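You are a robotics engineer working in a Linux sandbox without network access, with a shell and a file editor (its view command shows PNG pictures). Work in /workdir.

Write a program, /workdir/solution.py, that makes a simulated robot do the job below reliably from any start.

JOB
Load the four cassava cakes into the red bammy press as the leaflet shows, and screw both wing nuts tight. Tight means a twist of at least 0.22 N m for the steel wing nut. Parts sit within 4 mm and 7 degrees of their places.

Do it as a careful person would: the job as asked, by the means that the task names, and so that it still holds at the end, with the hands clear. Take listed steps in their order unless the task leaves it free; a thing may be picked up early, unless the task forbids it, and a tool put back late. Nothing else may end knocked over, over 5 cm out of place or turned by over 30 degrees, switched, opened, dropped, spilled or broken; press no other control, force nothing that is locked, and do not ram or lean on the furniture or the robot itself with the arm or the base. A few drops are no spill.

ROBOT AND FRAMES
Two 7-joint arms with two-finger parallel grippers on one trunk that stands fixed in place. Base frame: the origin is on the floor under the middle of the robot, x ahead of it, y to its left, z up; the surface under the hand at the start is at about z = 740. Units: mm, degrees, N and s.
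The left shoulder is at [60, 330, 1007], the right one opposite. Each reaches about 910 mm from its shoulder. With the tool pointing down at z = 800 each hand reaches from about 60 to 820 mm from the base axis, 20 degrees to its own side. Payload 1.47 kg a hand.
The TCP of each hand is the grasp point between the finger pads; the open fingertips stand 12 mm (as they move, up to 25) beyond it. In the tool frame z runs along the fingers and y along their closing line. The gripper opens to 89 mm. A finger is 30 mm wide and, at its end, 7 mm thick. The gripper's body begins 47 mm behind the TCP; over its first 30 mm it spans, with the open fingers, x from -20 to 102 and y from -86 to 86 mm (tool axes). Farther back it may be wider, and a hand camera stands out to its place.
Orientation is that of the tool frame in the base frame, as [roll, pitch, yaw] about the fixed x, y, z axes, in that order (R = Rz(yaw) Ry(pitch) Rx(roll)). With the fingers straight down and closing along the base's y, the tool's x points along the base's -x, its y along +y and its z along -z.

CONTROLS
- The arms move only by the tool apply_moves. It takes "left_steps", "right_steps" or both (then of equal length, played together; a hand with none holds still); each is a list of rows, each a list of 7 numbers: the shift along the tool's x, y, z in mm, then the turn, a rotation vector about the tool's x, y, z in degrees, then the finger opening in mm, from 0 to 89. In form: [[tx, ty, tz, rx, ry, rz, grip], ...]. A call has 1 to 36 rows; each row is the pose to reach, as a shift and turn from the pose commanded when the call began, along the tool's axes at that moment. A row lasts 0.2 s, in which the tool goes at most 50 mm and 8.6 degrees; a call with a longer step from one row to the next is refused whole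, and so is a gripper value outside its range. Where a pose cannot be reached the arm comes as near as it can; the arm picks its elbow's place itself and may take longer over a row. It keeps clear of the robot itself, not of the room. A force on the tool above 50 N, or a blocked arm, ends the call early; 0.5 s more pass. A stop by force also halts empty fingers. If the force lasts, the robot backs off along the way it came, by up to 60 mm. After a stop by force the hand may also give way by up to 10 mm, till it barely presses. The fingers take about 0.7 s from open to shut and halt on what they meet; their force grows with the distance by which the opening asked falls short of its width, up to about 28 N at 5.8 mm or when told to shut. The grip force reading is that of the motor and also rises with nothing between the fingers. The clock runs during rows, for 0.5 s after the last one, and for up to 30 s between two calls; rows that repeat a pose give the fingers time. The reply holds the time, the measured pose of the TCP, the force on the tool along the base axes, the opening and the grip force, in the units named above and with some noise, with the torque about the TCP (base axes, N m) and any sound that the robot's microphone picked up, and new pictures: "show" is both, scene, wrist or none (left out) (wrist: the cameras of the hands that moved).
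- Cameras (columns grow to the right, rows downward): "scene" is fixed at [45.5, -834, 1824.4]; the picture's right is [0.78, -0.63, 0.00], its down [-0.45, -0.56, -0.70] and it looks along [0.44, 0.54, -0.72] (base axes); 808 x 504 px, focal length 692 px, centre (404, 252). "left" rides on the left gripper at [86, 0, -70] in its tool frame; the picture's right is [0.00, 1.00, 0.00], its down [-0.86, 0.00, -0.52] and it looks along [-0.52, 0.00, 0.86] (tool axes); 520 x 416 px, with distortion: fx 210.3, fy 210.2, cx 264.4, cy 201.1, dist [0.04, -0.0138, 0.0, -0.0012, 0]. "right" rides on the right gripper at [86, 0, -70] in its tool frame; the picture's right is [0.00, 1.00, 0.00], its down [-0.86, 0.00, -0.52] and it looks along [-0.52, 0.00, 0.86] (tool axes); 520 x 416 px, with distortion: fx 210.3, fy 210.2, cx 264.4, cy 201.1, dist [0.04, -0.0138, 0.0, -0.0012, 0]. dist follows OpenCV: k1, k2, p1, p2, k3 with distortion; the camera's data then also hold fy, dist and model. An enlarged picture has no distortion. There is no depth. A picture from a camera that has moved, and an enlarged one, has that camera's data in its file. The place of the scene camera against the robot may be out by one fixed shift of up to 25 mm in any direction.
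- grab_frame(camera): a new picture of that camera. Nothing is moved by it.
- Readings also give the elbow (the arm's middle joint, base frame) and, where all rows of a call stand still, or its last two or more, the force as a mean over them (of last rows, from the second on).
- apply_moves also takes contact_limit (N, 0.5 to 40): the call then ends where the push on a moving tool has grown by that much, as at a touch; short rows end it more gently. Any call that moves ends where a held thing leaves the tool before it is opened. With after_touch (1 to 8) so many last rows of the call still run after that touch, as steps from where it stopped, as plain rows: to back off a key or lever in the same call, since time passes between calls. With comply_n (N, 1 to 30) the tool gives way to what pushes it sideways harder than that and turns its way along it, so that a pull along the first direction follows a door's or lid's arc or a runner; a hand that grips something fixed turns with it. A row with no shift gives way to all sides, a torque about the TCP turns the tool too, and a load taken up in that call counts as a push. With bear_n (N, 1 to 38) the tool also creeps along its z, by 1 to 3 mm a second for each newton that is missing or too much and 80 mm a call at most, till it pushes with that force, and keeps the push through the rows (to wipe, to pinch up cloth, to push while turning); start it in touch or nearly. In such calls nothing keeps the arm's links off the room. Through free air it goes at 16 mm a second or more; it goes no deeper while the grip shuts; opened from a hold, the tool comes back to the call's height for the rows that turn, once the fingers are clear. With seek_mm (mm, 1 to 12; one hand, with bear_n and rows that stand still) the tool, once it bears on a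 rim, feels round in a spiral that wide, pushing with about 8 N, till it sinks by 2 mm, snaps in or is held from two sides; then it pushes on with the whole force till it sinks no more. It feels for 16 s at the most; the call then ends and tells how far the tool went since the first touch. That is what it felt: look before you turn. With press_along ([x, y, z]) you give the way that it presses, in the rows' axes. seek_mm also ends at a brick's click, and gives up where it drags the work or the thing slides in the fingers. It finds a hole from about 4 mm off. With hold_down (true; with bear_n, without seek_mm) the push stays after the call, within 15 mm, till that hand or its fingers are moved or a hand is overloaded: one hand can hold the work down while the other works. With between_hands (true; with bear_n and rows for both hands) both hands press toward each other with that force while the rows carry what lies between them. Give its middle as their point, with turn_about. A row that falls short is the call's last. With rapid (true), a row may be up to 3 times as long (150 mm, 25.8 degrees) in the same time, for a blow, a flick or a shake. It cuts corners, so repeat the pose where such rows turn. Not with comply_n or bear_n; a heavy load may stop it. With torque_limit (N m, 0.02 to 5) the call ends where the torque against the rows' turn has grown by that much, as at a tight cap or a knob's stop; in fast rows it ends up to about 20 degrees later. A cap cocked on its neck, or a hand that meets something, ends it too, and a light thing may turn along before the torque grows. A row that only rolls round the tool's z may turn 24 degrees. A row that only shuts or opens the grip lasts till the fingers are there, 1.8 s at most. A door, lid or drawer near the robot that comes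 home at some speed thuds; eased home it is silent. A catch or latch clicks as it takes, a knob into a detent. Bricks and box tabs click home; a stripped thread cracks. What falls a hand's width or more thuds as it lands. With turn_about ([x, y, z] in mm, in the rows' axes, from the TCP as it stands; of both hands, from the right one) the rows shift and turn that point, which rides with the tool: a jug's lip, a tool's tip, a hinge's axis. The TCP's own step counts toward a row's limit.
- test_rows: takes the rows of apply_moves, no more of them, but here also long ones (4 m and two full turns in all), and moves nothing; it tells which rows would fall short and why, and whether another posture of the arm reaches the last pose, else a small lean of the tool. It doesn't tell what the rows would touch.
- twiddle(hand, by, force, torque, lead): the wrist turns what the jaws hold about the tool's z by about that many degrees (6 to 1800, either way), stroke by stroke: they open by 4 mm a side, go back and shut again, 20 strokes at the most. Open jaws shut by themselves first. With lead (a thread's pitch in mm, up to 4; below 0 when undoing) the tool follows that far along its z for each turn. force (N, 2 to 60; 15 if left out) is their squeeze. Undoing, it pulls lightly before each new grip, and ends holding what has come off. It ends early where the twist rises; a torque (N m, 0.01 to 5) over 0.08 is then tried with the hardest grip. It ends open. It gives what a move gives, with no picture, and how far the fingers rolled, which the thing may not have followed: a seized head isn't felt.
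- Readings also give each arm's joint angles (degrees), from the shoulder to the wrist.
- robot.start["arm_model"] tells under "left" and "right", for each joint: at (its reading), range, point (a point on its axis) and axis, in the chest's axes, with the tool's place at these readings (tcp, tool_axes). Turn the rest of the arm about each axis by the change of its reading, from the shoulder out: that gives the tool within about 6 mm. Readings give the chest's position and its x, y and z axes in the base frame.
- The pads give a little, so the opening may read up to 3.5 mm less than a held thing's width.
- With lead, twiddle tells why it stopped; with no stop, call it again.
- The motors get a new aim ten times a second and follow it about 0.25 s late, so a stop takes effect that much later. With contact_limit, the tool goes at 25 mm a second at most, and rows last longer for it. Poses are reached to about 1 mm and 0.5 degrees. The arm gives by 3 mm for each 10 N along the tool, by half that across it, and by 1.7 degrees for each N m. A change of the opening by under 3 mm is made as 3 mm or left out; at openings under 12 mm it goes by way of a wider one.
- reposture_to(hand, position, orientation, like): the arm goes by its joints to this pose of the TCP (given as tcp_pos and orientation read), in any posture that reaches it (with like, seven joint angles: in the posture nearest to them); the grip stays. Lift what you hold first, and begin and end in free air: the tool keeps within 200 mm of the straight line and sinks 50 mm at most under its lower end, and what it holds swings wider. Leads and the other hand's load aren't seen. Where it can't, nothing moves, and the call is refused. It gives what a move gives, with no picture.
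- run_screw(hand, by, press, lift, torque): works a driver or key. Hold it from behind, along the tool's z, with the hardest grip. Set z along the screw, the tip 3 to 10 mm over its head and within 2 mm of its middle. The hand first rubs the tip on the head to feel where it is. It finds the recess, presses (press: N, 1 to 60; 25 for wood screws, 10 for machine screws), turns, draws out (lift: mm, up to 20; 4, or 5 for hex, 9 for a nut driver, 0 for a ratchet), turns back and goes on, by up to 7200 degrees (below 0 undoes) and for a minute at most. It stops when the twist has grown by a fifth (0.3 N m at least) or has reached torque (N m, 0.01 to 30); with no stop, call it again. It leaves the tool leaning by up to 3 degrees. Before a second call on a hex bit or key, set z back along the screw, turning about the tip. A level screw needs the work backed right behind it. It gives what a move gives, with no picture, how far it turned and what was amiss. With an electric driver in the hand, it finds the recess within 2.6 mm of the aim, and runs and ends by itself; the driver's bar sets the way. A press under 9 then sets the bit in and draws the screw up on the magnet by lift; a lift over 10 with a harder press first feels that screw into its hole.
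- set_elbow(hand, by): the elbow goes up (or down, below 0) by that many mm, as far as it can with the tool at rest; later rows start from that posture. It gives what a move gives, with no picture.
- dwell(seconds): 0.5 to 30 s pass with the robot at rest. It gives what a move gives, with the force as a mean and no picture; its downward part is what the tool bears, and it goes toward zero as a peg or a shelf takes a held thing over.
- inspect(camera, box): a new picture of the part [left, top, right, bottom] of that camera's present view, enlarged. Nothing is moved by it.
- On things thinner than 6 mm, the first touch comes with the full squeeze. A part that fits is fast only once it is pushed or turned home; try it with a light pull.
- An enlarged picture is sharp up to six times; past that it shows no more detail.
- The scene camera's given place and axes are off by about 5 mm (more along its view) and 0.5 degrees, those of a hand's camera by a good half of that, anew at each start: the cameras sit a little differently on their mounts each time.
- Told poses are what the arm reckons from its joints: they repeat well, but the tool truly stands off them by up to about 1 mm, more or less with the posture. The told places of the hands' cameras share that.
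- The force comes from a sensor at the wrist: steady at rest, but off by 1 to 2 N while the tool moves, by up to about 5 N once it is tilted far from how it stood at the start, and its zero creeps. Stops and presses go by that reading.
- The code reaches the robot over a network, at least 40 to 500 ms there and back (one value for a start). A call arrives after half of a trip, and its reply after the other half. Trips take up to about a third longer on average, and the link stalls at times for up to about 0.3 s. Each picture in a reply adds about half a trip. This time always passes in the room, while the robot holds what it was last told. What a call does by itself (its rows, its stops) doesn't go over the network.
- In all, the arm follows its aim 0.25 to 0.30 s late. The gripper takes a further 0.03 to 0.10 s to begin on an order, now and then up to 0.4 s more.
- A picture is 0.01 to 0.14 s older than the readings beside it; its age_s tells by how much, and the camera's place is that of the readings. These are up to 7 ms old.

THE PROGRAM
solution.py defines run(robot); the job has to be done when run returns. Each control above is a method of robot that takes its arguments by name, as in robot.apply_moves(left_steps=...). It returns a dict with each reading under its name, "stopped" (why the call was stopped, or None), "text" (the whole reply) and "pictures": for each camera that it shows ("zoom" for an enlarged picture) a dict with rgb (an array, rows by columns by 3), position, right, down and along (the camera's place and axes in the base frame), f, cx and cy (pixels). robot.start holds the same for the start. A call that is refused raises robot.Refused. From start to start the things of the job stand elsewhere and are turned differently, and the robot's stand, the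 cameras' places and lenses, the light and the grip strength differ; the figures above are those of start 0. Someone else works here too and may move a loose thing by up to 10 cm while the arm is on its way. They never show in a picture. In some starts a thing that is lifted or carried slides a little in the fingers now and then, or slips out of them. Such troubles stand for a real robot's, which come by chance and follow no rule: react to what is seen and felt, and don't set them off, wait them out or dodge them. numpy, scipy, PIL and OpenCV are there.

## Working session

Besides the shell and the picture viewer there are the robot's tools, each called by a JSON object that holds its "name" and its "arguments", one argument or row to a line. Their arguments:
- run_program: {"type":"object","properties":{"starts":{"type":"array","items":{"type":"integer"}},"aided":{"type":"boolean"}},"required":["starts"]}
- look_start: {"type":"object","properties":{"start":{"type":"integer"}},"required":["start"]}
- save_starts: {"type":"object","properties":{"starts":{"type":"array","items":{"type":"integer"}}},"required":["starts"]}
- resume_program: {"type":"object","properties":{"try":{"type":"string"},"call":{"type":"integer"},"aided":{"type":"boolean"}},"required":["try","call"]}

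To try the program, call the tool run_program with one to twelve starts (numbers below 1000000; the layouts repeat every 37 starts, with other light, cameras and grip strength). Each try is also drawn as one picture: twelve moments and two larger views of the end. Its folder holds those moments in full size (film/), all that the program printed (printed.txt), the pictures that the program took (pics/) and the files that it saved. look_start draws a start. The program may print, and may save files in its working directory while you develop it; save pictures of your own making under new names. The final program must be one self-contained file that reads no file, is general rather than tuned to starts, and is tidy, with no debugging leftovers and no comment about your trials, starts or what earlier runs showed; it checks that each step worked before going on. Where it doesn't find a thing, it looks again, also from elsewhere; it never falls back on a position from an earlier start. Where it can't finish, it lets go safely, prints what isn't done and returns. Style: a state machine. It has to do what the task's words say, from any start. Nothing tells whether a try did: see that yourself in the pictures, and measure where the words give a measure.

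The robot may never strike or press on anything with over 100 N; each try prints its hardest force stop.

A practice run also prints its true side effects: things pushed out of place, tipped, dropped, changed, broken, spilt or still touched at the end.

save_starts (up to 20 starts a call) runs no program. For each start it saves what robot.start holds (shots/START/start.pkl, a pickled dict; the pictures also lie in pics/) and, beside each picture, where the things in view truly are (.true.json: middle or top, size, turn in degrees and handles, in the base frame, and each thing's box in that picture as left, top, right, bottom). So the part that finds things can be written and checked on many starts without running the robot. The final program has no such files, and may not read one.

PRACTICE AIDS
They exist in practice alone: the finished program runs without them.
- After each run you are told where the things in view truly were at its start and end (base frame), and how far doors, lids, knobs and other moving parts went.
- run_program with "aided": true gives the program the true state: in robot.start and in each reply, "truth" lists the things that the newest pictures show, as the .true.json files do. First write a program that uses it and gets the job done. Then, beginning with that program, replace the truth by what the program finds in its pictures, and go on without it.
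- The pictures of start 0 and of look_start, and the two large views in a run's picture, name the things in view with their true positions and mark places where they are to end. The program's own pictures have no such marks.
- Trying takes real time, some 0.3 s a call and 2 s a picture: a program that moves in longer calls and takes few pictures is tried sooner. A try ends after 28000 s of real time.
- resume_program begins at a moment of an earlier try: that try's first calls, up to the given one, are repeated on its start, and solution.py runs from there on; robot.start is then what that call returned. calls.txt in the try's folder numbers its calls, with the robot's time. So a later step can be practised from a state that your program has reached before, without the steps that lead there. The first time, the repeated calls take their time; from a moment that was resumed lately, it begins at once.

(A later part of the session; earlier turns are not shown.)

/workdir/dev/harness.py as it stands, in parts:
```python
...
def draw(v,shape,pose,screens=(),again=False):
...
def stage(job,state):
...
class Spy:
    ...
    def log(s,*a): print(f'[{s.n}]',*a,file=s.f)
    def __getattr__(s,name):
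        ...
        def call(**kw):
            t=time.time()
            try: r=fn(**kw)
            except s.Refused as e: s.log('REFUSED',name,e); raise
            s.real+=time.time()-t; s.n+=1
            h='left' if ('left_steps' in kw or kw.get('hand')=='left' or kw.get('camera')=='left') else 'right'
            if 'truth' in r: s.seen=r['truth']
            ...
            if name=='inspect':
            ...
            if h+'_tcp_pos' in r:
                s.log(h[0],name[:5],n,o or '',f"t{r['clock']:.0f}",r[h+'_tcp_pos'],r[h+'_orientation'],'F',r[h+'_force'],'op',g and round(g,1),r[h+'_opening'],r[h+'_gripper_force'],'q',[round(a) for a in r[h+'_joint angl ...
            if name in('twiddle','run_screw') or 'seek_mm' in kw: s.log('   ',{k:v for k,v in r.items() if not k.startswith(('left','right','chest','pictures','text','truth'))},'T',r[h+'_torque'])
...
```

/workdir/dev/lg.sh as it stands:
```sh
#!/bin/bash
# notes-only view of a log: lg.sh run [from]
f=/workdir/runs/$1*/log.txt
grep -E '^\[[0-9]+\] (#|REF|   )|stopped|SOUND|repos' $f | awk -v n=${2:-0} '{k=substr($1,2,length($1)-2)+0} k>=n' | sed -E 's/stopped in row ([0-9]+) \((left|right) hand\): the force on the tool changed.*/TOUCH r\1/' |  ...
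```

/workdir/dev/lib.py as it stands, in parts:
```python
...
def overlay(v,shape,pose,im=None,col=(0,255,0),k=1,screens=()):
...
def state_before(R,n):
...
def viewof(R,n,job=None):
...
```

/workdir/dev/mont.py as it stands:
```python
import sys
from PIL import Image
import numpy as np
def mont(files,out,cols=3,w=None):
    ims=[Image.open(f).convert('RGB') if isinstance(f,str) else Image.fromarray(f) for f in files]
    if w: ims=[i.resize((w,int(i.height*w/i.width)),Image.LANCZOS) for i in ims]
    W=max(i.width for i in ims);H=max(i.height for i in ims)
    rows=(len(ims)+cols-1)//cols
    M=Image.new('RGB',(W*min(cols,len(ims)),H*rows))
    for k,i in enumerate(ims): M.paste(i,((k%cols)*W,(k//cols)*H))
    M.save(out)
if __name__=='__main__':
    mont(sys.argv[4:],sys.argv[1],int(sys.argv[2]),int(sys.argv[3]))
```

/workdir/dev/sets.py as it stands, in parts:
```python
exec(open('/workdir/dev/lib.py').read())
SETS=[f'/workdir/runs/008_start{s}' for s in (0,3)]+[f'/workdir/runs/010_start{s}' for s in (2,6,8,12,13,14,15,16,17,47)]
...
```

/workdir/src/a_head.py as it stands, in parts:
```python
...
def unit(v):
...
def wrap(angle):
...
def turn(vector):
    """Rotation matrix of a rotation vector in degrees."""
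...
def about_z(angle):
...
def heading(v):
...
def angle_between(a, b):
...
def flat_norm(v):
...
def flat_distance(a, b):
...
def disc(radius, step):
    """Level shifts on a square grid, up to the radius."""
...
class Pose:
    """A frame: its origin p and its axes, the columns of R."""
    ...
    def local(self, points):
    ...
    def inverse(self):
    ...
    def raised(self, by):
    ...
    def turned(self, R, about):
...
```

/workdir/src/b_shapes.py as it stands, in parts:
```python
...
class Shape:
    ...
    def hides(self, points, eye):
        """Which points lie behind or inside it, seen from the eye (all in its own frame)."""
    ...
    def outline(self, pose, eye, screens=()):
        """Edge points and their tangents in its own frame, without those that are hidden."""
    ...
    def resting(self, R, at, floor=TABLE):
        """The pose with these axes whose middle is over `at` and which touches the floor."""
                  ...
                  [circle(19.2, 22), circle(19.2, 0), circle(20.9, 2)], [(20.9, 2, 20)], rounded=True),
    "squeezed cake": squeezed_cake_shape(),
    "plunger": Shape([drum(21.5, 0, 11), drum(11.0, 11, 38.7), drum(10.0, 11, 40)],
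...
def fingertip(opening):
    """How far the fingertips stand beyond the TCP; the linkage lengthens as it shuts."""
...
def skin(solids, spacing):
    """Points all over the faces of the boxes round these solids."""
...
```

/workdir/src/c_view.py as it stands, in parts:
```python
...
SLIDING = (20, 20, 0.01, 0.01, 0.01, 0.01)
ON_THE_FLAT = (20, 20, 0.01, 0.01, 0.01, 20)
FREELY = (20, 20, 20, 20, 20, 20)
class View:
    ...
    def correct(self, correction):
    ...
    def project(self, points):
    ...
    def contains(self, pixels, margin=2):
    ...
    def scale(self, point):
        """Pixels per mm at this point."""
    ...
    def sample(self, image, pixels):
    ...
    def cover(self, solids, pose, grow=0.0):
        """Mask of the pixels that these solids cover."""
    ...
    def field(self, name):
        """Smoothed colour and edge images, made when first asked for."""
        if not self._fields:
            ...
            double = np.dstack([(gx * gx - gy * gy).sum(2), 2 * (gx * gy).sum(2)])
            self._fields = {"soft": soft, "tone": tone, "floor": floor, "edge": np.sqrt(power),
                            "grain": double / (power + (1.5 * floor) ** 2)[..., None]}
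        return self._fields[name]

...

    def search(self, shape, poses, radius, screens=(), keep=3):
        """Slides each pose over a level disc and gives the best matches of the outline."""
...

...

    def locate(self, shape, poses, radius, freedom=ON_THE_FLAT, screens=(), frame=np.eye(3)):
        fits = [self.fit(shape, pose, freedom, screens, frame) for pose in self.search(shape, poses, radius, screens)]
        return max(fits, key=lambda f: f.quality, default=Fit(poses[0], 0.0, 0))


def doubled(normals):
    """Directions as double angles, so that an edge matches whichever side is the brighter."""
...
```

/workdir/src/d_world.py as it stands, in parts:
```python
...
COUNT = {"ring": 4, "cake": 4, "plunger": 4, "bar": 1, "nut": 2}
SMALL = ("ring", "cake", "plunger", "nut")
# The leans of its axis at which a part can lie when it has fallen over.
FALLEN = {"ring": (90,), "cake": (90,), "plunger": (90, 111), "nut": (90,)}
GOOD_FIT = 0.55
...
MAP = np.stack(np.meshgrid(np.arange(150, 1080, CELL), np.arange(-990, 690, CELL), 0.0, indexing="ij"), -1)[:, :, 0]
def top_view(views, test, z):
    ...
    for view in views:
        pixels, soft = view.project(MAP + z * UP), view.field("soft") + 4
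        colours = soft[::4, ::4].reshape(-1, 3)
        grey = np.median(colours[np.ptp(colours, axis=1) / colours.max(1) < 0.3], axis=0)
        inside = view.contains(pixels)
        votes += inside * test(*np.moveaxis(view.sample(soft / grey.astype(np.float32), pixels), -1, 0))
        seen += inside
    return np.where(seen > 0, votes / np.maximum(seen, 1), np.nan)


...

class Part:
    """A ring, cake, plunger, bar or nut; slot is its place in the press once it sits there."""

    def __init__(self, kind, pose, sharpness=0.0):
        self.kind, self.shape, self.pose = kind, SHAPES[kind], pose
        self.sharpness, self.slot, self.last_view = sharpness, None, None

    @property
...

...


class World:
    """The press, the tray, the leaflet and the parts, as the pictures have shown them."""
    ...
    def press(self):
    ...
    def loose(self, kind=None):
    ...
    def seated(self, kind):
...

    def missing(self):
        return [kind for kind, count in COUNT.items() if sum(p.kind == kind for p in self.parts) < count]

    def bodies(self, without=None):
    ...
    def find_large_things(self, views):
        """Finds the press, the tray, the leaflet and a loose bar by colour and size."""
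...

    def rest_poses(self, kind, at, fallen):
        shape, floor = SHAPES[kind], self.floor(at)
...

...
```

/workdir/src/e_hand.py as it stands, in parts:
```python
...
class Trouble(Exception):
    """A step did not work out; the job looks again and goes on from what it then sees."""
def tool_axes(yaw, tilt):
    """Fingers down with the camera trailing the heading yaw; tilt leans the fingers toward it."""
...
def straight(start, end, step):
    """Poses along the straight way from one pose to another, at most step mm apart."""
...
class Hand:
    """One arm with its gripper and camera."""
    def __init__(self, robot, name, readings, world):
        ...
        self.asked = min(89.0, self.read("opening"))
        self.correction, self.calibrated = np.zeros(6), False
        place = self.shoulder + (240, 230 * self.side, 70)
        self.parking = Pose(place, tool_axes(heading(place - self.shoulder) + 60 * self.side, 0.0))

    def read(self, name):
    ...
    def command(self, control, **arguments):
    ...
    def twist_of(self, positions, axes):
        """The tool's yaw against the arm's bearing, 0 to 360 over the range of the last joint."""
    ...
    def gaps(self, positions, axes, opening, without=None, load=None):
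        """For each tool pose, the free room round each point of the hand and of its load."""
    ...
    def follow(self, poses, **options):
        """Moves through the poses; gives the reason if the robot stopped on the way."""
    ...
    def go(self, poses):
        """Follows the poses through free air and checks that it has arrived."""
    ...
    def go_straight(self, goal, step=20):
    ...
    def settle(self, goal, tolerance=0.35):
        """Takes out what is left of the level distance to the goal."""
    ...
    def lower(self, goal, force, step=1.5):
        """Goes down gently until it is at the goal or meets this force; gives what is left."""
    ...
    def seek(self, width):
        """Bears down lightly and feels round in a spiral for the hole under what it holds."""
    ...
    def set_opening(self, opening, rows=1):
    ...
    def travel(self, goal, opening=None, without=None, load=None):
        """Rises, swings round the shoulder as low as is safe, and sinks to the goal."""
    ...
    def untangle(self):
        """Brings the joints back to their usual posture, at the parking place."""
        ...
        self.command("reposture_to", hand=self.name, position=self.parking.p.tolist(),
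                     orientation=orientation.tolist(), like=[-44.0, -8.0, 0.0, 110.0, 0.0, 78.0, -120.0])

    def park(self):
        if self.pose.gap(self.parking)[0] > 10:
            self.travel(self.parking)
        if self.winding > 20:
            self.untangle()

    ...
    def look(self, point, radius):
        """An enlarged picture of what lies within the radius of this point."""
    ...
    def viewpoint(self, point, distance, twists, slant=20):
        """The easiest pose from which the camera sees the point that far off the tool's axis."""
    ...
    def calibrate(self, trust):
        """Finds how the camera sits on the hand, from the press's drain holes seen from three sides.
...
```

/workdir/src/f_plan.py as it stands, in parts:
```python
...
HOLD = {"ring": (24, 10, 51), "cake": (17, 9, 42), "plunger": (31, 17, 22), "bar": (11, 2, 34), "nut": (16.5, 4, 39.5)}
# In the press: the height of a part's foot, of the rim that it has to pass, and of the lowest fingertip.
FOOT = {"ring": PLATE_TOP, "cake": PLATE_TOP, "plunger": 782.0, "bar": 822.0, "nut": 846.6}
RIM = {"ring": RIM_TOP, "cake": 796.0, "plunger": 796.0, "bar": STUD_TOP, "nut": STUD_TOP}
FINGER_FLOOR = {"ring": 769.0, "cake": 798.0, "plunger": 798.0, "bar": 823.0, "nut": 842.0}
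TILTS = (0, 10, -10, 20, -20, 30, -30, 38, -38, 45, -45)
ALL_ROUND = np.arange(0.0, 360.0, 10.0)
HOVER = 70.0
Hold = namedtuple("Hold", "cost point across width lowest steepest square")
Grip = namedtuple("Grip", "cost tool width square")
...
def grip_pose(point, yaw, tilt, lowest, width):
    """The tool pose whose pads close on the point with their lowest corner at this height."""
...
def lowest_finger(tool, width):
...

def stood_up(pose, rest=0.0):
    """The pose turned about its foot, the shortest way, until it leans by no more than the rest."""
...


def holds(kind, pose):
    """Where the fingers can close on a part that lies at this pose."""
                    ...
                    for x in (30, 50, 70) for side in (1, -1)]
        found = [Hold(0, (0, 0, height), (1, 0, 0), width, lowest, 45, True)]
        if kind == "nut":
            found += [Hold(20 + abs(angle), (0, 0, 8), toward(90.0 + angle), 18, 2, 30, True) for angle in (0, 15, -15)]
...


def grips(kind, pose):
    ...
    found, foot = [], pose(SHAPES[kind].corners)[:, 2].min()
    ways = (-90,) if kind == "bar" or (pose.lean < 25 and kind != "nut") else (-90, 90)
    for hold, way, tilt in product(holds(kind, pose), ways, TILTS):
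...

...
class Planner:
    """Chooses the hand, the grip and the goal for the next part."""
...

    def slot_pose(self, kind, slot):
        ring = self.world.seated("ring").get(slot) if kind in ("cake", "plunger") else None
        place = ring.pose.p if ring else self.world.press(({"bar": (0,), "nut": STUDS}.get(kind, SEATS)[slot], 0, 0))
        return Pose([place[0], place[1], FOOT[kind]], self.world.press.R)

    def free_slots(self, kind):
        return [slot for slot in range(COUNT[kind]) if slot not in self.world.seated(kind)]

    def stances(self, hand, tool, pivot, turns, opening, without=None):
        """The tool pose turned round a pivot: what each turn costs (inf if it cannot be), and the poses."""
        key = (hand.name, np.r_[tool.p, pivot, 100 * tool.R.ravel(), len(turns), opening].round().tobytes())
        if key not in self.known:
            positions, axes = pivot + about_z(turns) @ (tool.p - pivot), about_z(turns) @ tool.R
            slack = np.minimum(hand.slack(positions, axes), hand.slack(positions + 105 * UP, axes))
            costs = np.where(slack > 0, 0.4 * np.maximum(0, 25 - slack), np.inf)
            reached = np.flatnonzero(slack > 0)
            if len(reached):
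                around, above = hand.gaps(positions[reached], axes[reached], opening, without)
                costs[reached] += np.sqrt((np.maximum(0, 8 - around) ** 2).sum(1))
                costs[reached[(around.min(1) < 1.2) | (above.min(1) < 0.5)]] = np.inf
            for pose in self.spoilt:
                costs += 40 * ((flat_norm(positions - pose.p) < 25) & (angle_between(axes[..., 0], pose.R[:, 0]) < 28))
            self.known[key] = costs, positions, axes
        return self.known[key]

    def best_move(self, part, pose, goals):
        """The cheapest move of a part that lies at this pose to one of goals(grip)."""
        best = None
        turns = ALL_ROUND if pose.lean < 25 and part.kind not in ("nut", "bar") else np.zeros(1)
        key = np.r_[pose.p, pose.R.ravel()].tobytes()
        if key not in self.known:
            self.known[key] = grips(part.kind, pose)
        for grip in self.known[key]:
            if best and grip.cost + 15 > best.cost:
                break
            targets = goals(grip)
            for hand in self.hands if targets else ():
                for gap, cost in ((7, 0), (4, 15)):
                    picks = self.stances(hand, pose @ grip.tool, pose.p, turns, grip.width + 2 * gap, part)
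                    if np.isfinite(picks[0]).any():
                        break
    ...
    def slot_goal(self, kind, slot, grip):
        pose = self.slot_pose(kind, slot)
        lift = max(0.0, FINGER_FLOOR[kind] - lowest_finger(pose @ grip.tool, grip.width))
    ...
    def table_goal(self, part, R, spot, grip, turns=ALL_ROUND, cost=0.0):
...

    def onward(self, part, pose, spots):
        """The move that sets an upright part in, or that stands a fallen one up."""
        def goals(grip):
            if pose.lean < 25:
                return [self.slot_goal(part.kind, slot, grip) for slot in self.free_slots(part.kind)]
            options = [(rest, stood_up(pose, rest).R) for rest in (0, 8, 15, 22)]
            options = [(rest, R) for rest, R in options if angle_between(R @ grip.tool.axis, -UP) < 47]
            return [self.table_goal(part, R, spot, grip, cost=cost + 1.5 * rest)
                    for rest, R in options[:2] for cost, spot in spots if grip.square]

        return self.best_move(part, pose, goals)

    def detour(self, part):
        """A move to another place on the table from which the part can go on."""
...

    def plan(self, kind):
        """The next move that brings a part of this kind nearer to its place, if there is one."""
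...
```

{"name": "resume_program", "arguments": {
  "try": "013_start0",
  "call": 99,
  "aided": true
}}

```text
start 0: the program ran to its end; ended at 478 s after 130 calls; force stops 0; side effects: none; picture: runs/015_start0/film.png
truly, at the start (base frame, mm): press ring middle [602.0, 244.0, 758.0], turned 135.0 degrees; cassava cake middle [616.0, -384.0, 755.0], turned -90.0 degrees; wooden plunger middle [659.0, 132.0, 760.0], turned -44.0 degrees; press ring middle [437.0, 197.0, 758.0], turned -73.0 degrees; cassava cake middle [616.0, -464.0, 755.0], turned -90.0 degrees; wooden plunger middle [722.0, -33.0, 760.0], turned -78.0 degrees; press ring middle [707.0, 251.0, 758.0], turned 71.0 degrees; cassava cake middle [696.0, -384.0, 755.0], turned -90.0 degrees; wooden plunger middle [711.0, -121.0, 760.0], turned -113.0 degrees; press ring middle [498.0, 281.0, 758.0], turned -44.0 degrees; cassava cake middle [696.0, -464.0, 755.0], turned -90.0 degrees; wooden plunger middle [673.0, -193.0, 760.0], turned -79.0 degrees; press bar middle [467.0, -141.0, 749.0], turned -91.0 degrees; steel wing nut middle [728.0, 122.0, 751.0], turned -105.0 degrees; steel wing nut middle [708.0, -256.0, 751.0], turned -90.0 degrees
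truly, at the end (base frame, mm): press ring middle [593.0, 29.0, 778.0], turned 115.0 degrees; cassava cake middle [594.0, -104.0, 771.0], turned -60.0 degrees; wooden plunger middle [659.0, 132.0, 760.0], turned -44.0 degrees; press ring middle [594.0, -104.0, 778.0], turned -103.0 degrees; cassava cake middle [594.0, -171.0, 771.0], turned -59.0 degrees; wooden plunger middle [722.0, -33.0, 760.0], turned -78.0 degrees; press ring middle [593.0, -170.0, 778.0], turned 40.0 degrees; cassava cake middle [700.0, -345.0, 761.0], turned -85.0 degrees; wooden plunger middle [711.0, -121.0, 760.0], turned -113.0 degrees; press ring middle [593.0, -37.0, 778.0], turned -74.0 degrees; cassava cake middle [593.0, -37.0, 776.0], turned -50.0 degrees; wooden plunger middle [673.0, -193.0, 760.0], turned -79.0 degrees; press bar middle [467.0, -141.0, 749.0], turned -91.0 degrees; steel wing nut middle [728.0, 122.0, 751.0], turned -105.0 degrees; steel wing nut middle [708.0, -256.0, 751.0], turned -90.0 degrees; blue enamel tray middle [656.0, -424.0, 746.0], turned -90.0 degrees
Trouble in step 'carry': stopped in row 9 (right hand): the held thing left the tool; the commanded pose is now the measured one
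Trouble in step 'set_in': the cake is not in the fingers
Trouble in step 'survey': the right arm fell 34 mm and 3 degrees short
Trouble in step 'recover': the right arm fell 67 mm and 0 degrees short
Trouble in step 'recover': the right arm fell 66 mm and 0 degrees short
Trouble in step 'recover': the right arm fell 67 mm and 1 degrees short
real 216 192 calls 229
```

```bash
cd /workdir; dev/lg.sh 015 | grep -v "pick shift"; grep -E "^\[(12[0-9]|13[0-9])\]" runs/015_start0/log.txt | grep -v '#' | cut -c1-200; grep -o "^[0-9]* \|('cake', [^)]*)" runs/015_start0/truth.txt | tr '\n' ' ' | sed 's/ \([0-9]\+\)  /\n\1 /g' | sed "s/'cake', //g; s/\.0//g" | head -22
```

```text
[99] # move cake right 1 16 [ 618.01 -383.69  755.  ] tilt 0 0
[106] # held 0.84 89 [-1.14  0.36  0.96] lean 0.5
[106] # target 0.88 150 [0.56 0.15 0.27]
[110] # lowered: left -0.2 lift 27.9 off [ 0.09  0.03 -0.19]
[114] # check 0.8 89 [ 0.09 -0.58  0.83] lean 0.2
[114] # move cake right 3 16 [ 696.64 -384.1   755.  ] tilt 0 0
[120] r apply 20  t251 [698.4, -288.3, 830.6] [179.8, 0.0, 98.6] F [-0.4, 0.0, 0.3] op 37.0 36.4 0.0 q [-10, 43, 19, 81, -15, 59, -87] stopped in row 9 (right hand): the held thing left the tool; the 
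[122] # held 0.47 81 [-14.63  -0.47   2.13] lean 24.7
[124] # held 0.35 57 [-11.69   0.72  -4.78] lean 41.6
[126] # held 0.32 65 [-6.36  0.4  -1.  ] lean 37.3
[130] # missing ['cake']
[130] # move cake right 2 16 [ 696.21 -463.65  755.  ] tilt 0 0
[138] # held 0.85 87 [-0.48  0.28  0.47] lean 0.6
[138] # target 0.87 151 [0.99 0.59 0.43]
[140] # lowered: left -0.3 lift 27.7 off [-0.3   0.04 -0.32]
[144] # check 0.52 96 [ 0.3  -2.14  1.08] lean 0.3
[144] # move cake right 0 16 [ 616.64 -463.22  755.  ] tilt 0 0
[151] # held 0.89 89 [-0.11  0.23  0.45] lean 0.3
[151] # target 0.87 151 [ 1.39 -0.24  0.36]
[156] # lowered: left -0.4 lift 27.9 off [ 0.01 -0.39 -0.36]
[160] # check 0.83 86 [ 1.14 -0.97  0.33] lean 0.5
[171] l repos 0  t353 [299.7, 559.8, 1076.9] [179.9, 0.1, -76.1] F [0.0, 0.3, 0.1] op  88.9 0.0 q [-41, -28, -2, 126, -1, 83, -119] 
[184] # missing ['cake'] [('p', 675, -191, 0), ('p', 712, -119, 0), ('p', 660, 135, 0), ('p', 723, -32, 0), ('n', 729, 122, 0), ('n', 708, -255, 0), ('r', 592, 29, 0), ('r', 592, -37, 0), ('r', 592, -
[205] # missing ['cake'] [('p', 673, -193, 0), ('p', 713, -121, 0), ('p', 660, 132, 0), ('p', 723, -33, 0), ('n', 729, 121, 0), ('n', 708, -255, 0), ('r', 592, 29, 0), ('r', 592, -37, 0), ('r', 592, -
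[216] l repos 0  t459 [299.7, 559.8, 1077.8] [-179.8, 0.0, -76.4] F [0.4, -0.1, -0.1] op  88.9 0.0 q [-41, -29, -2, 126, -1, 83, -119] 
[120] r apply 20  t251 [698.4, -288.3, 830.6] [179.8, 0.0, 98.6] F [-0.4, 0.0, 0.3] op 37.0 36.4 0.0 q [-10, 43, 19, 81, -15, 59, -87] stopped in row 9 (right hand): the held thing left the tool; the 
[120] == recover real 34
[121] r apply 3  t252 [698.5, -288.5, 845.6] [179.8, 0.0, 98.5] F [-0.1, 0.1, 0.7] op 37.0 36.4 0.1 q [-10, 42, 19, 80, -14, 61, -87] 
[122] r inspect [142, 141, 382, 333]
[122] == carry real 36
[123] r apply 13  t256 [591.0, 29.3, 853.3] [180.0, -0.1, 129.7] F [-0.3, -0.1, -0.2] op 37.0 36.4 0.1 q [15, 43, 28, 78, -21, 63, -84] 
[123] == set_in real 38
[124] r inspect [156, 168, 366, 336]
[124] == recover real 38
[125] r apply 3  t258 [591.6, 29.0, 867.7] [180.0, -0.1, 129.7] F [0.1, -0.4, 0.5] op 37.0 36.4 0.0 q [14, 42, 28, 78, -20, 65, -85] 
[126] r inspect [151, 164, 371, 340]
[127] r apply 1  t260 [591.6, 29.0, 867.8] [180.0, -0.1, 129.7] F [0.1, -0.2, 0.4] op 56.0 55.6 0.0 q [14, 42, 28, 78, -20, 65, -85] 
[128] r apply 9  t262 [591.4, 29.2, 938.0] [180.0, -0.1, 129.7] F [0.3, -0.1, 0.3] op 56.0 55.6 0.1 q [15, 39, 29, 71, -19, 75, -86] 
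[128] == search real 42
[129] r apply 3  t264 [580.2, 40.6, 951.8] [180.0, -0.1, 134.1] F [-0.2, -0.2, 0.3] op 89.0 88.5 0.1 q [16, 39, 30, 70, -19, 76, -89] 
[130] r inspect [127, 54, 397, 270]
[130] == choose real 45
[130] == fetch real 45
[131] r apply 19  t270 [697.1, -464.1, 848.0] [179.9, -0.1, 89.9] F [0.0, -0.2, 0.2] op 56.0 55.6 0.1 q [-22, 43, 14, 76, -11, 62, -96] 
[132] r inspect [126, 83, 396, 299]
[133] r apply 3  t272 [696.5, -463.0, 819.2] [179.9, -0.1, 89.9] F [0.0, -0.3, 0.7] op 56.0 55.6 0.0 q [-22, 45, 14, 77, -12, 59, -96] 
[134] r apply 2  t273 [696.7, -464.1, 819.1] [-179.7, 0.3, 90.4] F [-0.1, -0.3, 0.4] op 56.0 55.6 0.1 q [-21, 46, 14, 77, -12, 59, -96] 
[135] r apply 11 {'contact_limit': 6} t276 [696.3, -463.8, 776.8] [180.0, -0.1, 89.9] F [-0.4, -0.3, 0.5] op 56.0 55.6 0.2 q [-21, 49, 13, 78, -12, 54, -95] 
[136] r apply 3  t278 [696.5, -463.7, 777.5] [179.9, -0.1, 89.9] F [0.1, -0.1, 1.6] op 37.0 38.1 3.1 q [-21, 49, 13, 78, -12, 54, -95] 
[136] == carry real 54
[137] r apply 21  t283 [592.5, -37.3, 849.9] [179.9, 0.0, 129.9] F [-0.2, -0.5, -0.3] op 37.0 38.1 2.9 q [7, 36, 28, 90, -19, 58, -90] 
[137] == set_in real 58
[138] r inspect [152, 148, 372, 324]
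[139] r apply 4  t285 [592.6, -36.5, 833.3] [-179.6, -0.4, 129.9] F [-0.4, -0.2, 0.2] op 37.0 38.1 2.7 q [7, 38, 28, 90, -20, 57, -89] 
101  ([616, -384, 755], -90, 0) ([616, -464, 755], -90, 0) ([696, -384, 755], -90, 0) ([696, -464, 755], -90, 0)
106 ([593, -104, 829], -61, 1) ([616, -464, 755], -90, 0) ([696, -384, 755], -90, 0) ([696, -464, 755], -90, 0)
114 ([594, -104, 771], -60, 0) ([616, -464, 755], -90, 0) ([696, -384, 755], -90, 0) ([696, -464, 755], -90, 0)
116 ([594, -104, 771], -60, 0) ([616, -464, 755], -90, 0) ([696, -384, 755], -90, 0) ([696, -464, 755], -90, 0)
122 ([594, -104, 771], -60, 0) ([616, -464, 755], -90, 0) ([700, -345, 761], -85, 19) ([696, -464, 755], -90, 0)
124 ([594, -104, 771], -60, 0) ([616, -464, 755], -90, 0) ([700, -345, 761], -85, 19) ([696, -464, 755], -90, 0)
126 ([594, -104, 771], -60, 0) ([616, -464, 755], -90, 0) ([700, -345, 761], -85, 19) ([696, -464, 755], -90, 0)
130 ([594, -104, 771], -60, 0) ([616, -464, 755], -90, 0) ([700, -345, 761], -85, 19) ([696, -464, 755], -90, 0)
132 ([594, -104, 771], -60, 0) ([616, -464, 755], -90, 0) ([700, -345, 761], -85, 19) ([696, -464, 755], -90, 0)
138 ([594, -104, 771], -60, 0) ([616, -464, 755], -90, 0) ([700, -345, 761], -85, 19) ([593, -38, 827], -50, 0)
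144 ([594, -104, 771], -60, 0) ([616, -464, 755], -90, 0) ([700, -345, 761], -85, 19) ([593, -37, 776], -50, 15)
146 ([594, -104, 771], -60, 0) ([616, -464, 755], -90, 0) ([700, -345, 761], -85, 19) ([593, -37, 776], -50, 15)
151 ([594, -104, 771], -60, 0) ([593, -170, 828], -60, 0) ([700, -345, 761], -85, 19) ([593, -37, 776], -50, 15)
160 ([594, -104, 771], -60, 0) ([594, -171, 771], -59, 0) ([700, -345, 761], -85, 19) ([593, -37, 776], -50, 15)
164 ([594, -104, 771], -60, 0) ([594, -171, 771], -59, 0) ([700, -345, 761], -85, 19) ([593, -37, 776], -50, 15)
165 ([594, -104, 771], -60, 0) ([594, -171, 771], -59, 0) ([700, -345, 761], -85, 19) ([593, -37, 776], -50, 15)
167 ([594, -104, 771], -60, 0) ([594, -171, 771], -59, 0) ([700, -345, 761], -85, 19) ([593, -37, 776], -50, 15)
168 ([594, -104, 771], -60, 0) ([594, -171, 771], -59, 0) ([700, -345, 761], -85, 19) ([593, -37, 776], -50, 15)
174 ([594, -104, 771], -60, 0) ([594, -171, 771], -59, 0) ([700, -345, 761], -85, 19) ([593, -37, 776], -50, 15)
175 ([594, -104, 771], -60, 0) ([594, -171, 771], -59, 0) ([700, -345, 761], -85, 19) ([593, -37, 776], -50, 15)
177 ([594, -104, 771], -60, 0) ([594, -171, 771], -59, 0) ([700, -345, 761], -85, 19) ([593, -37, 776], -50, 15)
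178 ([594, -104, 771], -60, 0) ([594, -171, 771], -59, 0) ([700, -345, 761], -85, 19) ([593, -37, 776], -50, 15)
```

```bash
cd /workdir; grep -E "^\[(11[6-9]|120|14[0-4]|22[0-9])\]" runs/015_start0/log.txt | grep -v '#' | cut -c1-200; d=runs/015_start0/dbg; python dev/mont.py /tmp/m.png 3 480 $d/{114,144,160,122,124,126}.jpg
```

```text
[116] r inspect [123, 80, 403, 304]
[117] r apply 3  t244 [696.7, -383.5, 819.7] [-180.0, 0.0, 90.0] F [-0.2, 0.2, 0.4] op 56.0 55.6 0.0 q [-16, 43, 16, 81, -13, 58, -88] 
[118] r apply 11 {'contact_limit': 6} t247 [696.3, -383.3, 775.8] [-179.9, 0.0, 90.0] F [-0.2, 0.0, 0.3] op 56.0 55.6 0.0 q [-16, 47, 15, 82, -14, 53, -87] 
[119] r apply 3  t248 [696.8, -383.5, 776.7] [-179.9, 0.0, 90.0] F [0.1, 0.2, 1.5] op 37.0 38.1 2.7 q [-16, 47, 15, 82, -14, 53, -87] 
[119] == carry real 31
[120] r apply 20  t251 [698.4, -288.3, 830.6] [179.8, 0.0, 98.6] F [-0.4, 0.0, 0.3] op 37.0 36.4 0.0 q [-10, 43, 19, 81, -15, 59, -87] stopped in row 9 (right hand): the held thing left the tool; the 
[120] == recover real 34
[140] r apply 16 {'contact_limit': 2.5} t288 [592.4, -36.7, 821.8] [-180.0, -0.5, 129.9] F [-0.2, 0.2, 0.2] op 37.0 38.1 2.6 q [7, 39, 27, 91, -20, 55, -89] 
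[140] == release real 64
[141] r apply 1  t290 [592.5, -36.6, 821.9] [-180.0, -0.5, 129.9] F [0.1, 0.4, 0.5] op 50.0 49.7 0.1 q [7, 39, 27, 91, -20, 55, -89] 
[142] r apply 5  t291 [592.7, -37.2, 833.8] [-180.0, -0.5, 129.9] F [-0.1, -0.3, 0.2] op 50.0 49.7 0.1 q [7, 38, 28, 91, -19, 56, -90] 
[143] r apply 4  t293 [592.6, -37.3, 892.2] [-180.0, -0.5, 129.9] F [-0.6, -0.4, 0.5] op 50.0 49.7 0.1 q [6, 34, 29, 87, -17, 64, -91] 
[143] == check real 67
[144] r inspect [193, 123, 333, 235]
[144] == choose real 68
[144] == fetch real 68
[220] r apply 13  t469 [730.8, -324.0, 1045.2] [-179.9, 29.9, -107.5] F [-0.2, -0.4, 0.2] op 89.0 88.5 0.1 q [-160, -53, 111, 54, 78, 102, 83] 
[221] r inspect [10, 15, 270, 223]
[222] r inspect [250, 15, 510, 223]
[223] r apply 12  t472 [658.4, -581.1, 1063.7] [-180.0, 21.3, -134.5] F [0.1, -0.7, 0.1] op 89.0 88.5 0.0 q [-175, -57, 92, 57, 83, 109, 86] 
[223] == recover real 213
[224] r apply 1  t473 [659.0, -580.3, 1063.6] [179.9, 21.3, -134.5] F [-0.3, -0.5, 0.3] op 56.0 55.6 0.0 q [-175, -57, 92, 57, 83, 109, 86] 
[225] r apply 9  t474 [658.0, -579.7, 1067.1] [-179.8, 21.3, -134.2] F [-0.1, -0.8, 0.3] op 56.0 55.6 0.0 q [-175, -57, 92, 57, 83, 109, 85] 
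[225] == recover real 214
[226] r apply 1  t475 [658.1, -579.6, 1066.8] [-179.8, 21.3, -134.2] F [-0.5, -0.6, 0.5] op 56.0 55.6 0.0 q [-175, -57, 92, 56, 83, 109, 85] 
[227] r apply 9  t476 [658.1, -578.3, 1070.4] [-179.8, 21.3, -134.2] F [-0.2, -0.3, 0.2] op 56.0 55.6 0.1 q [-175, -56, 92, 56, 83, 109, 86] 
[227] == recover real 215
[228] r apply 1  t477 [658.0, -578.3, 1070.1] [-179.9, 21.3, -134.2] F [-0.3, -0.3, 0.3] op 56.0 55.6 0.2 q [-175, -56, 92, 56, 83, 109, 86] 
[229] r apply 9  t478 [658.7, -576.8, 1073.3] [-179.3, 21.3, -133.5] F [-0.3, -0.3, 0.5] op 56.0 55.6 0.0 q [-175, -56, 92, 56, 83, 109, 85] 
```

View /tmp/m.png

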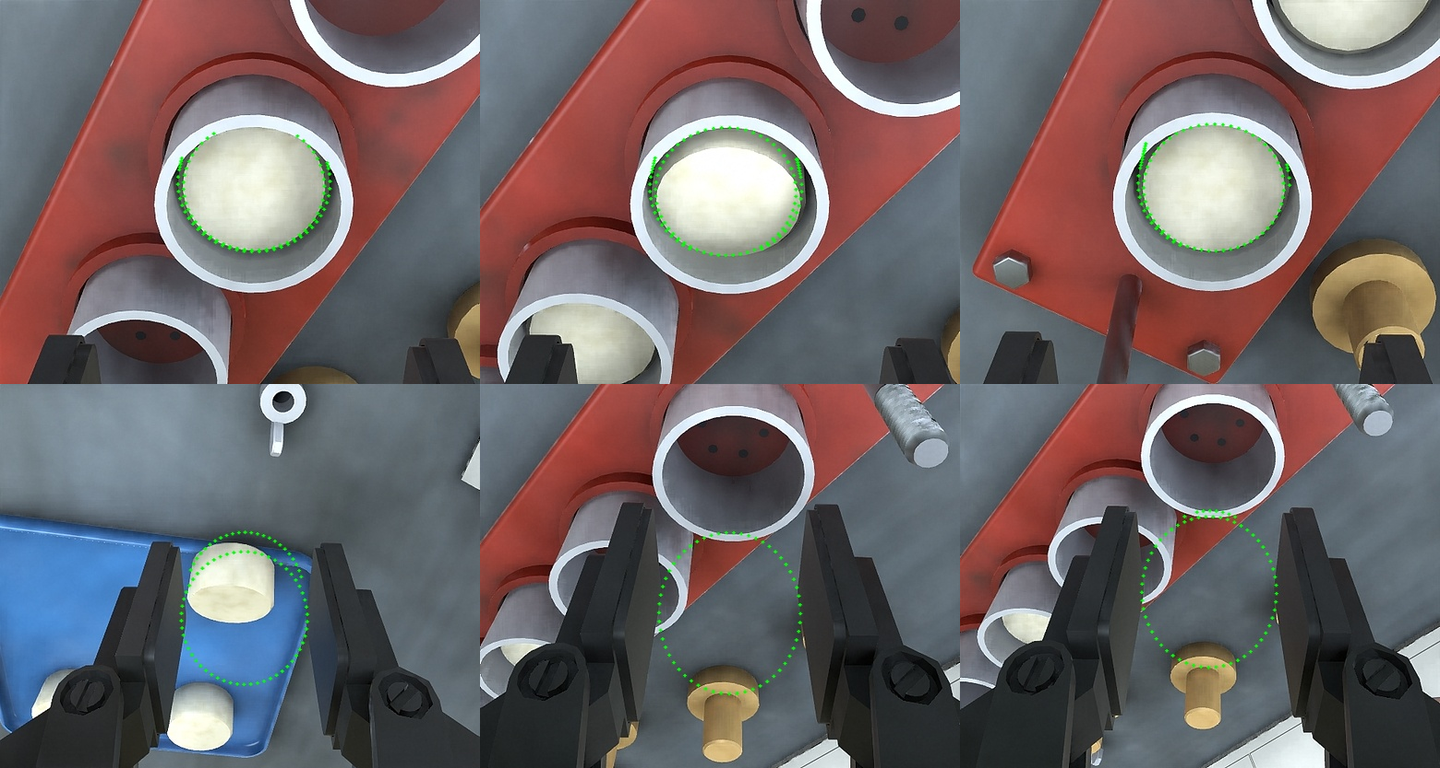

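```bash
cd /workdir; python dev/mont.py /tmp/m.png 4 400 shots/{1,2,3,4,5,6,7,8,9,10,11,12}/pics/000_scene.png
```

```text
(no output)
```

View /tmp/m.png

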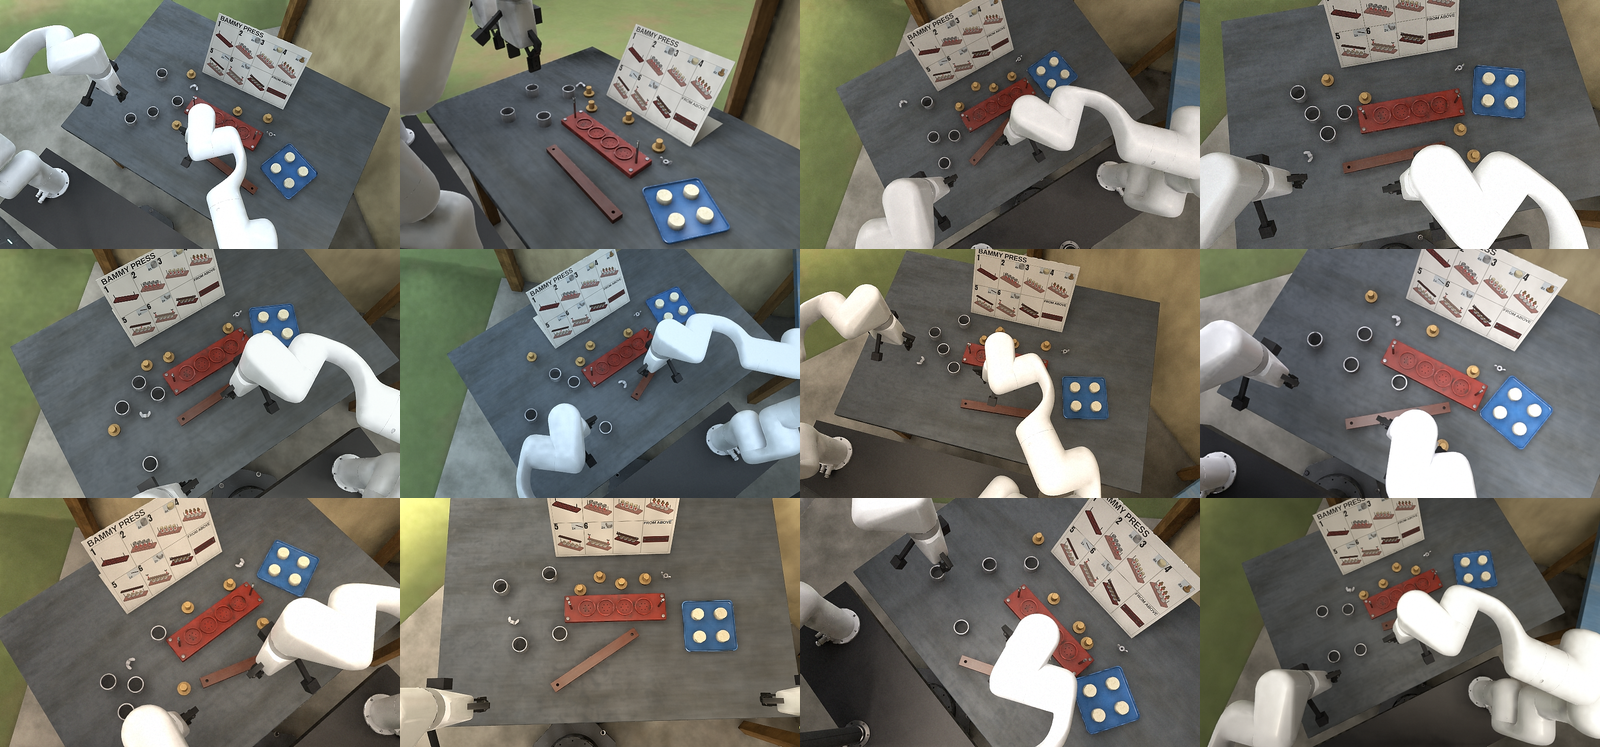

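```bash
cd /workdir; python - <<'EOF'
def sub(p,pairs):
    s=open(p).read()
    for a,b in pairs:
        assert a in s,(p,a[:60])
        s=s.replace(a,b)
    open(p,'w').write(s)
sub('/workdir/src/c_view.py',[
('''            self._fields = {"soft": soft, "tone": tone, "floor": floor, "edge": np.sqrt(power),
                            "grain": double / (power + (1.5 * floor) ** 2)[..., None]}''',
'''            colours = soft[::4, ::4].reshape(-1, 3) + 4
            saturation = np.ptp(colours, axis=1) / colours.max(1)
            grey = np.median(colours[saturation <= max(0.3, np.percentile(saturation, 5))], axis=0)
            self._fields = {"soft": soft, "colour": (soft + 4) / grey, "tone": tone, "floor": floor,
                            "edge": np.sqrt(power), "grain": double / (power + (1.5 * floor) ** 2)[..., None]}'''),
('''        """Smoothed colour and edge images, made when first asked for."""''','''        """Smoothed, white-balanced and edge images, made when first asked for."""'''),
('''    def locate(self, shape, poses, radius, freedom=ON_THE_FLAT, screens=(), frame=np.eye(3)):
        fits = [self.fit(shape, pose, freedom, screens, frame) for pose in self.search(shape, poses, radius, screens)]
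''','''    def locate(self, shape, poses, radius, freedom=ON_THE_FLAT, screens=(), frame=np.eye(3)):
        """The best fit that starts from one of these poses, each slid by up to the radius."""
        keep, reaches = (8, (4.0, 2.5, 1.6, 1.0, 0.7)) if freedom is FREELY else (3, (1.6, 1.0, 0.7))
        fits = [self.fit(shape, pose, freedom, screens, frame, reaches)
                for pose in self.search(shape, poses, radius, screens, keep)]
'''),
("def search(self, shape, poses, radius, screens=(), keep=3):","def search(self, shape, poses, radius, screens, keep):"),
])
s=open('/workdir/src/d_world.py').read()
a=s.index("    def rest_poses(self"); 
s=s[:a]+'''    def slot_pose(self, kind, slot):
        ring = self.seated("ring").get(slot) if kind in ("cake", "plunger") else None
        place = ring.pose.p if ring else self.press(({"bar": (0,), "nut": STUDS}.get(kind, SEATS)[slot], 0, 0))
        return Pose([place[0], place[1], FOOT[kind]], self.press.R)

    def in_slot(self, view, kind, slot):
        """The part of this kind, if the view shows one sitting squarely in this slot."""
        shape, seat = SHAPES[kind], self.slot_pose(kind, slot)
        screens = [(part.shape, part.pose) for part in self.parts if part.slot is not None]
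        poses = [seat @ Pose(np.zeros(3), about_z(angle)) for angle in (range(0, 180, 10) if kind == "nut" else [0])]
        lean = 5 if kind == "nut" else 0.4 if kind == "bar" else 1
        fit = view.locate(shape, poses, 2, (1.5, 1.5, 1.5, lean, lean, 10 if kind == "nut" else 0.5), screens)
        note("in slot", kind, slot, round(fit.quality, 2), fit.count, fit.pose.p - seat.p, "lean", round(fit.pose.lean, 1))  #dev
        draw(view, shape, fit.pose, screens)  #dev
        if (fit.quality > (0.72 if kind == "cake" else 0.6) and fit.count > 40 and fit.pose.gap(seat)[0] < 4
                and fit.pose.lean < 3 + 2 * lean and (kind != "cake" or self.filled(view, slot))):
            return Part(kind, Pose([*fit.pose.p[:2], seat.p[2]], stood_up(fit.pose).R), slot=slot)
        return None

    def filled(self, view, slot):
        """Whether something hides the red floor of a seated ring."""
        ring = self.seated("ring")[slot]
        floor = disc(19, 2) + 0.5 * UP
        pixels = view.project(ring.pose(floor[~ring.shape.hides(floor, ring.pose.local(view.eye))]))
        pixels = pixels[view.contains(pixels)]
        if len(pixels) < 20:
            return False
        red, green, _ = view.sample(view.field("colour"), pixels[None])[0].T
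        return np.mean(red > 1.25 * green) < 0.3

    def rest_poses(self, kind, at, fallen):
        shape, floor = SHAPES[kind], self.floor(at)
        if fallen:
            turns = range(0, 180 if kind in ("ring", "cake") else 360, 15)
            return [shape.resting(about_z(a) @ turn([lean, 0, 0]), at, floor) for lean in FALLEN[kind] for a in turns]
        return [shape.resting(about_z(a), at, floor) for a in (range(0, 180, 15) if kind == "nut" else [0])]

    def recognise(self, view, kind, poses, radius, freedom=None, without=None):
        """The best fit of a loose part near these poses; its quality is 0 if the colour is wrong."""
        shape = SHAPES[kind]
        if freedom is None and poses[0].lean > 25:
            freedom = (20, 20, 0.5, 4, 4, 20)
        elif freedom is None:
            freedom = ON_THE_FLAT if kind in ("nut", "bar") else SLIDING
        fit = view.locate(shape, poses, radius, freedom, self.screens(poses[0].p, without))
        seen = fit.count > 0.4 * len(shape.outline(fit.pose, view.eye)[0])
        return fit if seen and coloured_like(view, kind, fit.pose) else fit._replace(quality=0.0)

    def clutter(self, view):
        """Mask of what a picture shows besides the known things."""
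        mask = view.field("edge") > max(6.0, 2.6 * view.field("floor"))
        beds = [(SHAPES["press"], self.press)] + [(part.shape, part.pose) for part in self.parts if part.kind == "bar"]
        for shape, pose in beds:
            mask &= ~view.cover(shape.solids, pose, 3.5)
            if self.missing():
                mask |= foreign(view, view.cover(shape.solids[:1], pose), view.scale(pose.p))
        mask &= ~view.cover(SHAPES["press"].solids[5:], self.press, 3.5)
        for shape, pose in view.screens + self.bodies():
            if all(shape is not bed for bed, _ in beds):
                mask &= ~view.cover(shape.solids[1:] if shape is SHAPES["tray"] else shape.solids, pose, 3.5)
        return mask

    def observe(self, view):
        """Brings the loose parts up to date: those that are there, gone or new in this view."""
        doubted = []
        for part in self.loose():
            pixels = view.project(part.pose(part.shape.corners))
            if view.contains(pixels).mean() < 0.45 and not view.contains(view.project(part.middle)):
                continue
            fit = self.recognise(view, part.kind, [part.pose], 5, FREELY if part.propped else None, part)
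            if fit.quality > GOOD_FIT:
                part.last_view = view
                sharpness = view.scale(part.middle) * fit.quality * np.sqrt(fit.count)
                if sharpness > 0.7 * part.sharpness or fit.pose.gap(part.pose)[0] > 2:
                    part.pose, part.sharpness = fit.pose, sharpness
            elif part.kind != "bar" and view.contains(pixels).all() and fit.count > 40:
                doubted.append(part)
        self.parts = [part for part in self.parts if part not in doubted]
        self.find_small_things(view)
        clutter = self.clutter(view)
        self.parts += [part for part in doubted
                       if clutter[view.cover(part.shape.solids, part.pose, 1)].mean() > 0.12]

    def patches(self, view):
        """The unexplained patches of a picture, the largest first: where each lies, and its size."""
        mask = self.clutter(view).astype(np.uint8)
        count, labels = cv2.connectedComponents(cv2.dilate(mask, np.ones((7, 7), np.uint8)))
        found = []
        for label in range(1, count):
            rows, columns = np.nonzero((labels == label) & (mask > 0))
            spots = view.lift(np.c_[columns, rows], TABLE + 18)
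            at = (spots.min(0) + spots.max(0)) / 2
            size, area = flat_norm(spots - at).max(), len(spots) / view.scale(at) ** 2
            if 7 < size < 110 and area > 30 and flat_distance(at, self.press.p) < 620:
                found.append((area, at, size))
        return [patch[1:] for patch in sorted(found, key=lambda patch: -patch[0])]

    def find_small_things(self, view, lost=None):
        """Tries the outlines of the small parts on each patch; of a lost kind, in any pose."""
        tried = []
        while len(tried) < (4 if lost else 30) and lost in (None, *self.missing()):
            fresh = [(at, size) for at, size in self.patches(view) if all(flat_distance(at, old) > 3 for old in tried)]
            if not fresh:
                return
            at, size = fresh[0]
            tried.append(at)
            part = self.identify_propped(view, lost, at, size) if lost else self.identify(view, at, size)
            if part:
                part.last_view = view
                self.parts.append(part)

    def identify(self, view, at, size):
        """The part that rests flat on the table or the tray at this patch, if there is one."""
        rounds = [([("ring", False), ("cake", False), ("plunger", False)], 0.78),
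                  ([("nut", False), ("nut", True)], GOOD_FIT),
                  ([(kind, True) for kind in ("ring", "cake", "plunger") if kind in self.missing()], 0.7)]
        fits = []
        for trials, needed in rounds:
            for kind, fallen in trials:
                radius = max(12, size - 8) if kind == "nut" else max(22, size)
                fit = self.recognise(view, kind, self.rest_poses(kind, at, fallen), radius)
                part = Part(kind, fit.pose, view.scale(at) * fit.quality * np.sqrt(fit.count))
                if self.distance(part.middle[None], 12)[0] > 4:
                    fits.append((fit.quality, part))
            good = [(quality * part.sharpness, part) for quality, part in fits if quality > needed]
            if good:
                return max(good, key=lambda pair: pair[0])[1]
        return None

    def identify_propped(self, view, kind, at, size):
        """A part of this kind that lies at this patch on top of something or leans on it."""
        shape, fits = SHAPES[kind], []
        leans = np.arange(0, 91 if kind in ("ring", "cake") else 181, 22.5)
        axes = [about_z(a) @ turn([lean, 0, 0]) @ about_z(spin) for lean in leans
                for a in (range(0, 360, 30) if lean % 180 else [0])
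                for spin in ([0] if kind != "nut" else (0, 60, 120) if lean % 180 else range(0, 180, 20))]
        for level in (TABLE + 4, PLATE_TOP + 3, RIM["cake"], FOOT["bar"] + 18):
            middle = view.lift(view.project(at), level + shape.middle[2] + 2)
            if level < PLATE_TOP or self.distance(middle[None], 60)[0] < shape.size + 12:
                poses = [Pose(middle - R @ shape.middle, R) for R in axes]
                fit = self.recognise(view, kind, poses, max(16, size - 10), FREELY)
                corners = fit.pose(shape.corners)
                gap = min(corners[:, 2].min() - TABLE, self.distance(corners, 30).min())
                note("propped", kind, level, round(fit.quality, 2), fit.count, fit.pose(shape.middle), round(fit.pose.lean), "gap", round(gap, 1))  #dev
                if fit.quality > 0.65 and -8 < gap < 10:
                    fits.append(fit)
        if not fits:
            return None
        pose = max(fits, key=lambda fit: fit.quality).pose
        if kind in ("ring", "cake") and pose.lean > 90:
            pose = pose.turned(turn(180 * pose.R[:, 0]), pose(shape.middle))
        return Part(kind, pose, propped=True)


'''
s=s.replace('''    def __init__(self, kind, pose, sharpness=0.0):
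        self.kind, self.shape, self.pose = kind, SHAPES[kind], pose
        self.sharpness, self.slot, self.last_view = sharpness, None, None
''','''    def __init__(self, kind, pose, sharpness=0.0, slot=None, propped=False):
        self.kind, self.shape, self.pose = kind, SHAPES[kind], pose
        self.sharpness, self.slot, self.propped, self.last_view = sharpness, slot, propped, None
''')
s=s.replace('''        pixels, soft = view.project(MAP + z * UP), view.field("soft") + 4
        colours = soft[::4, ::4].reshape(-1, 3)
        grey = np.median(colours[np.ptp(colours, axis=1) / colours.max(1) < 0.3], axis=0)
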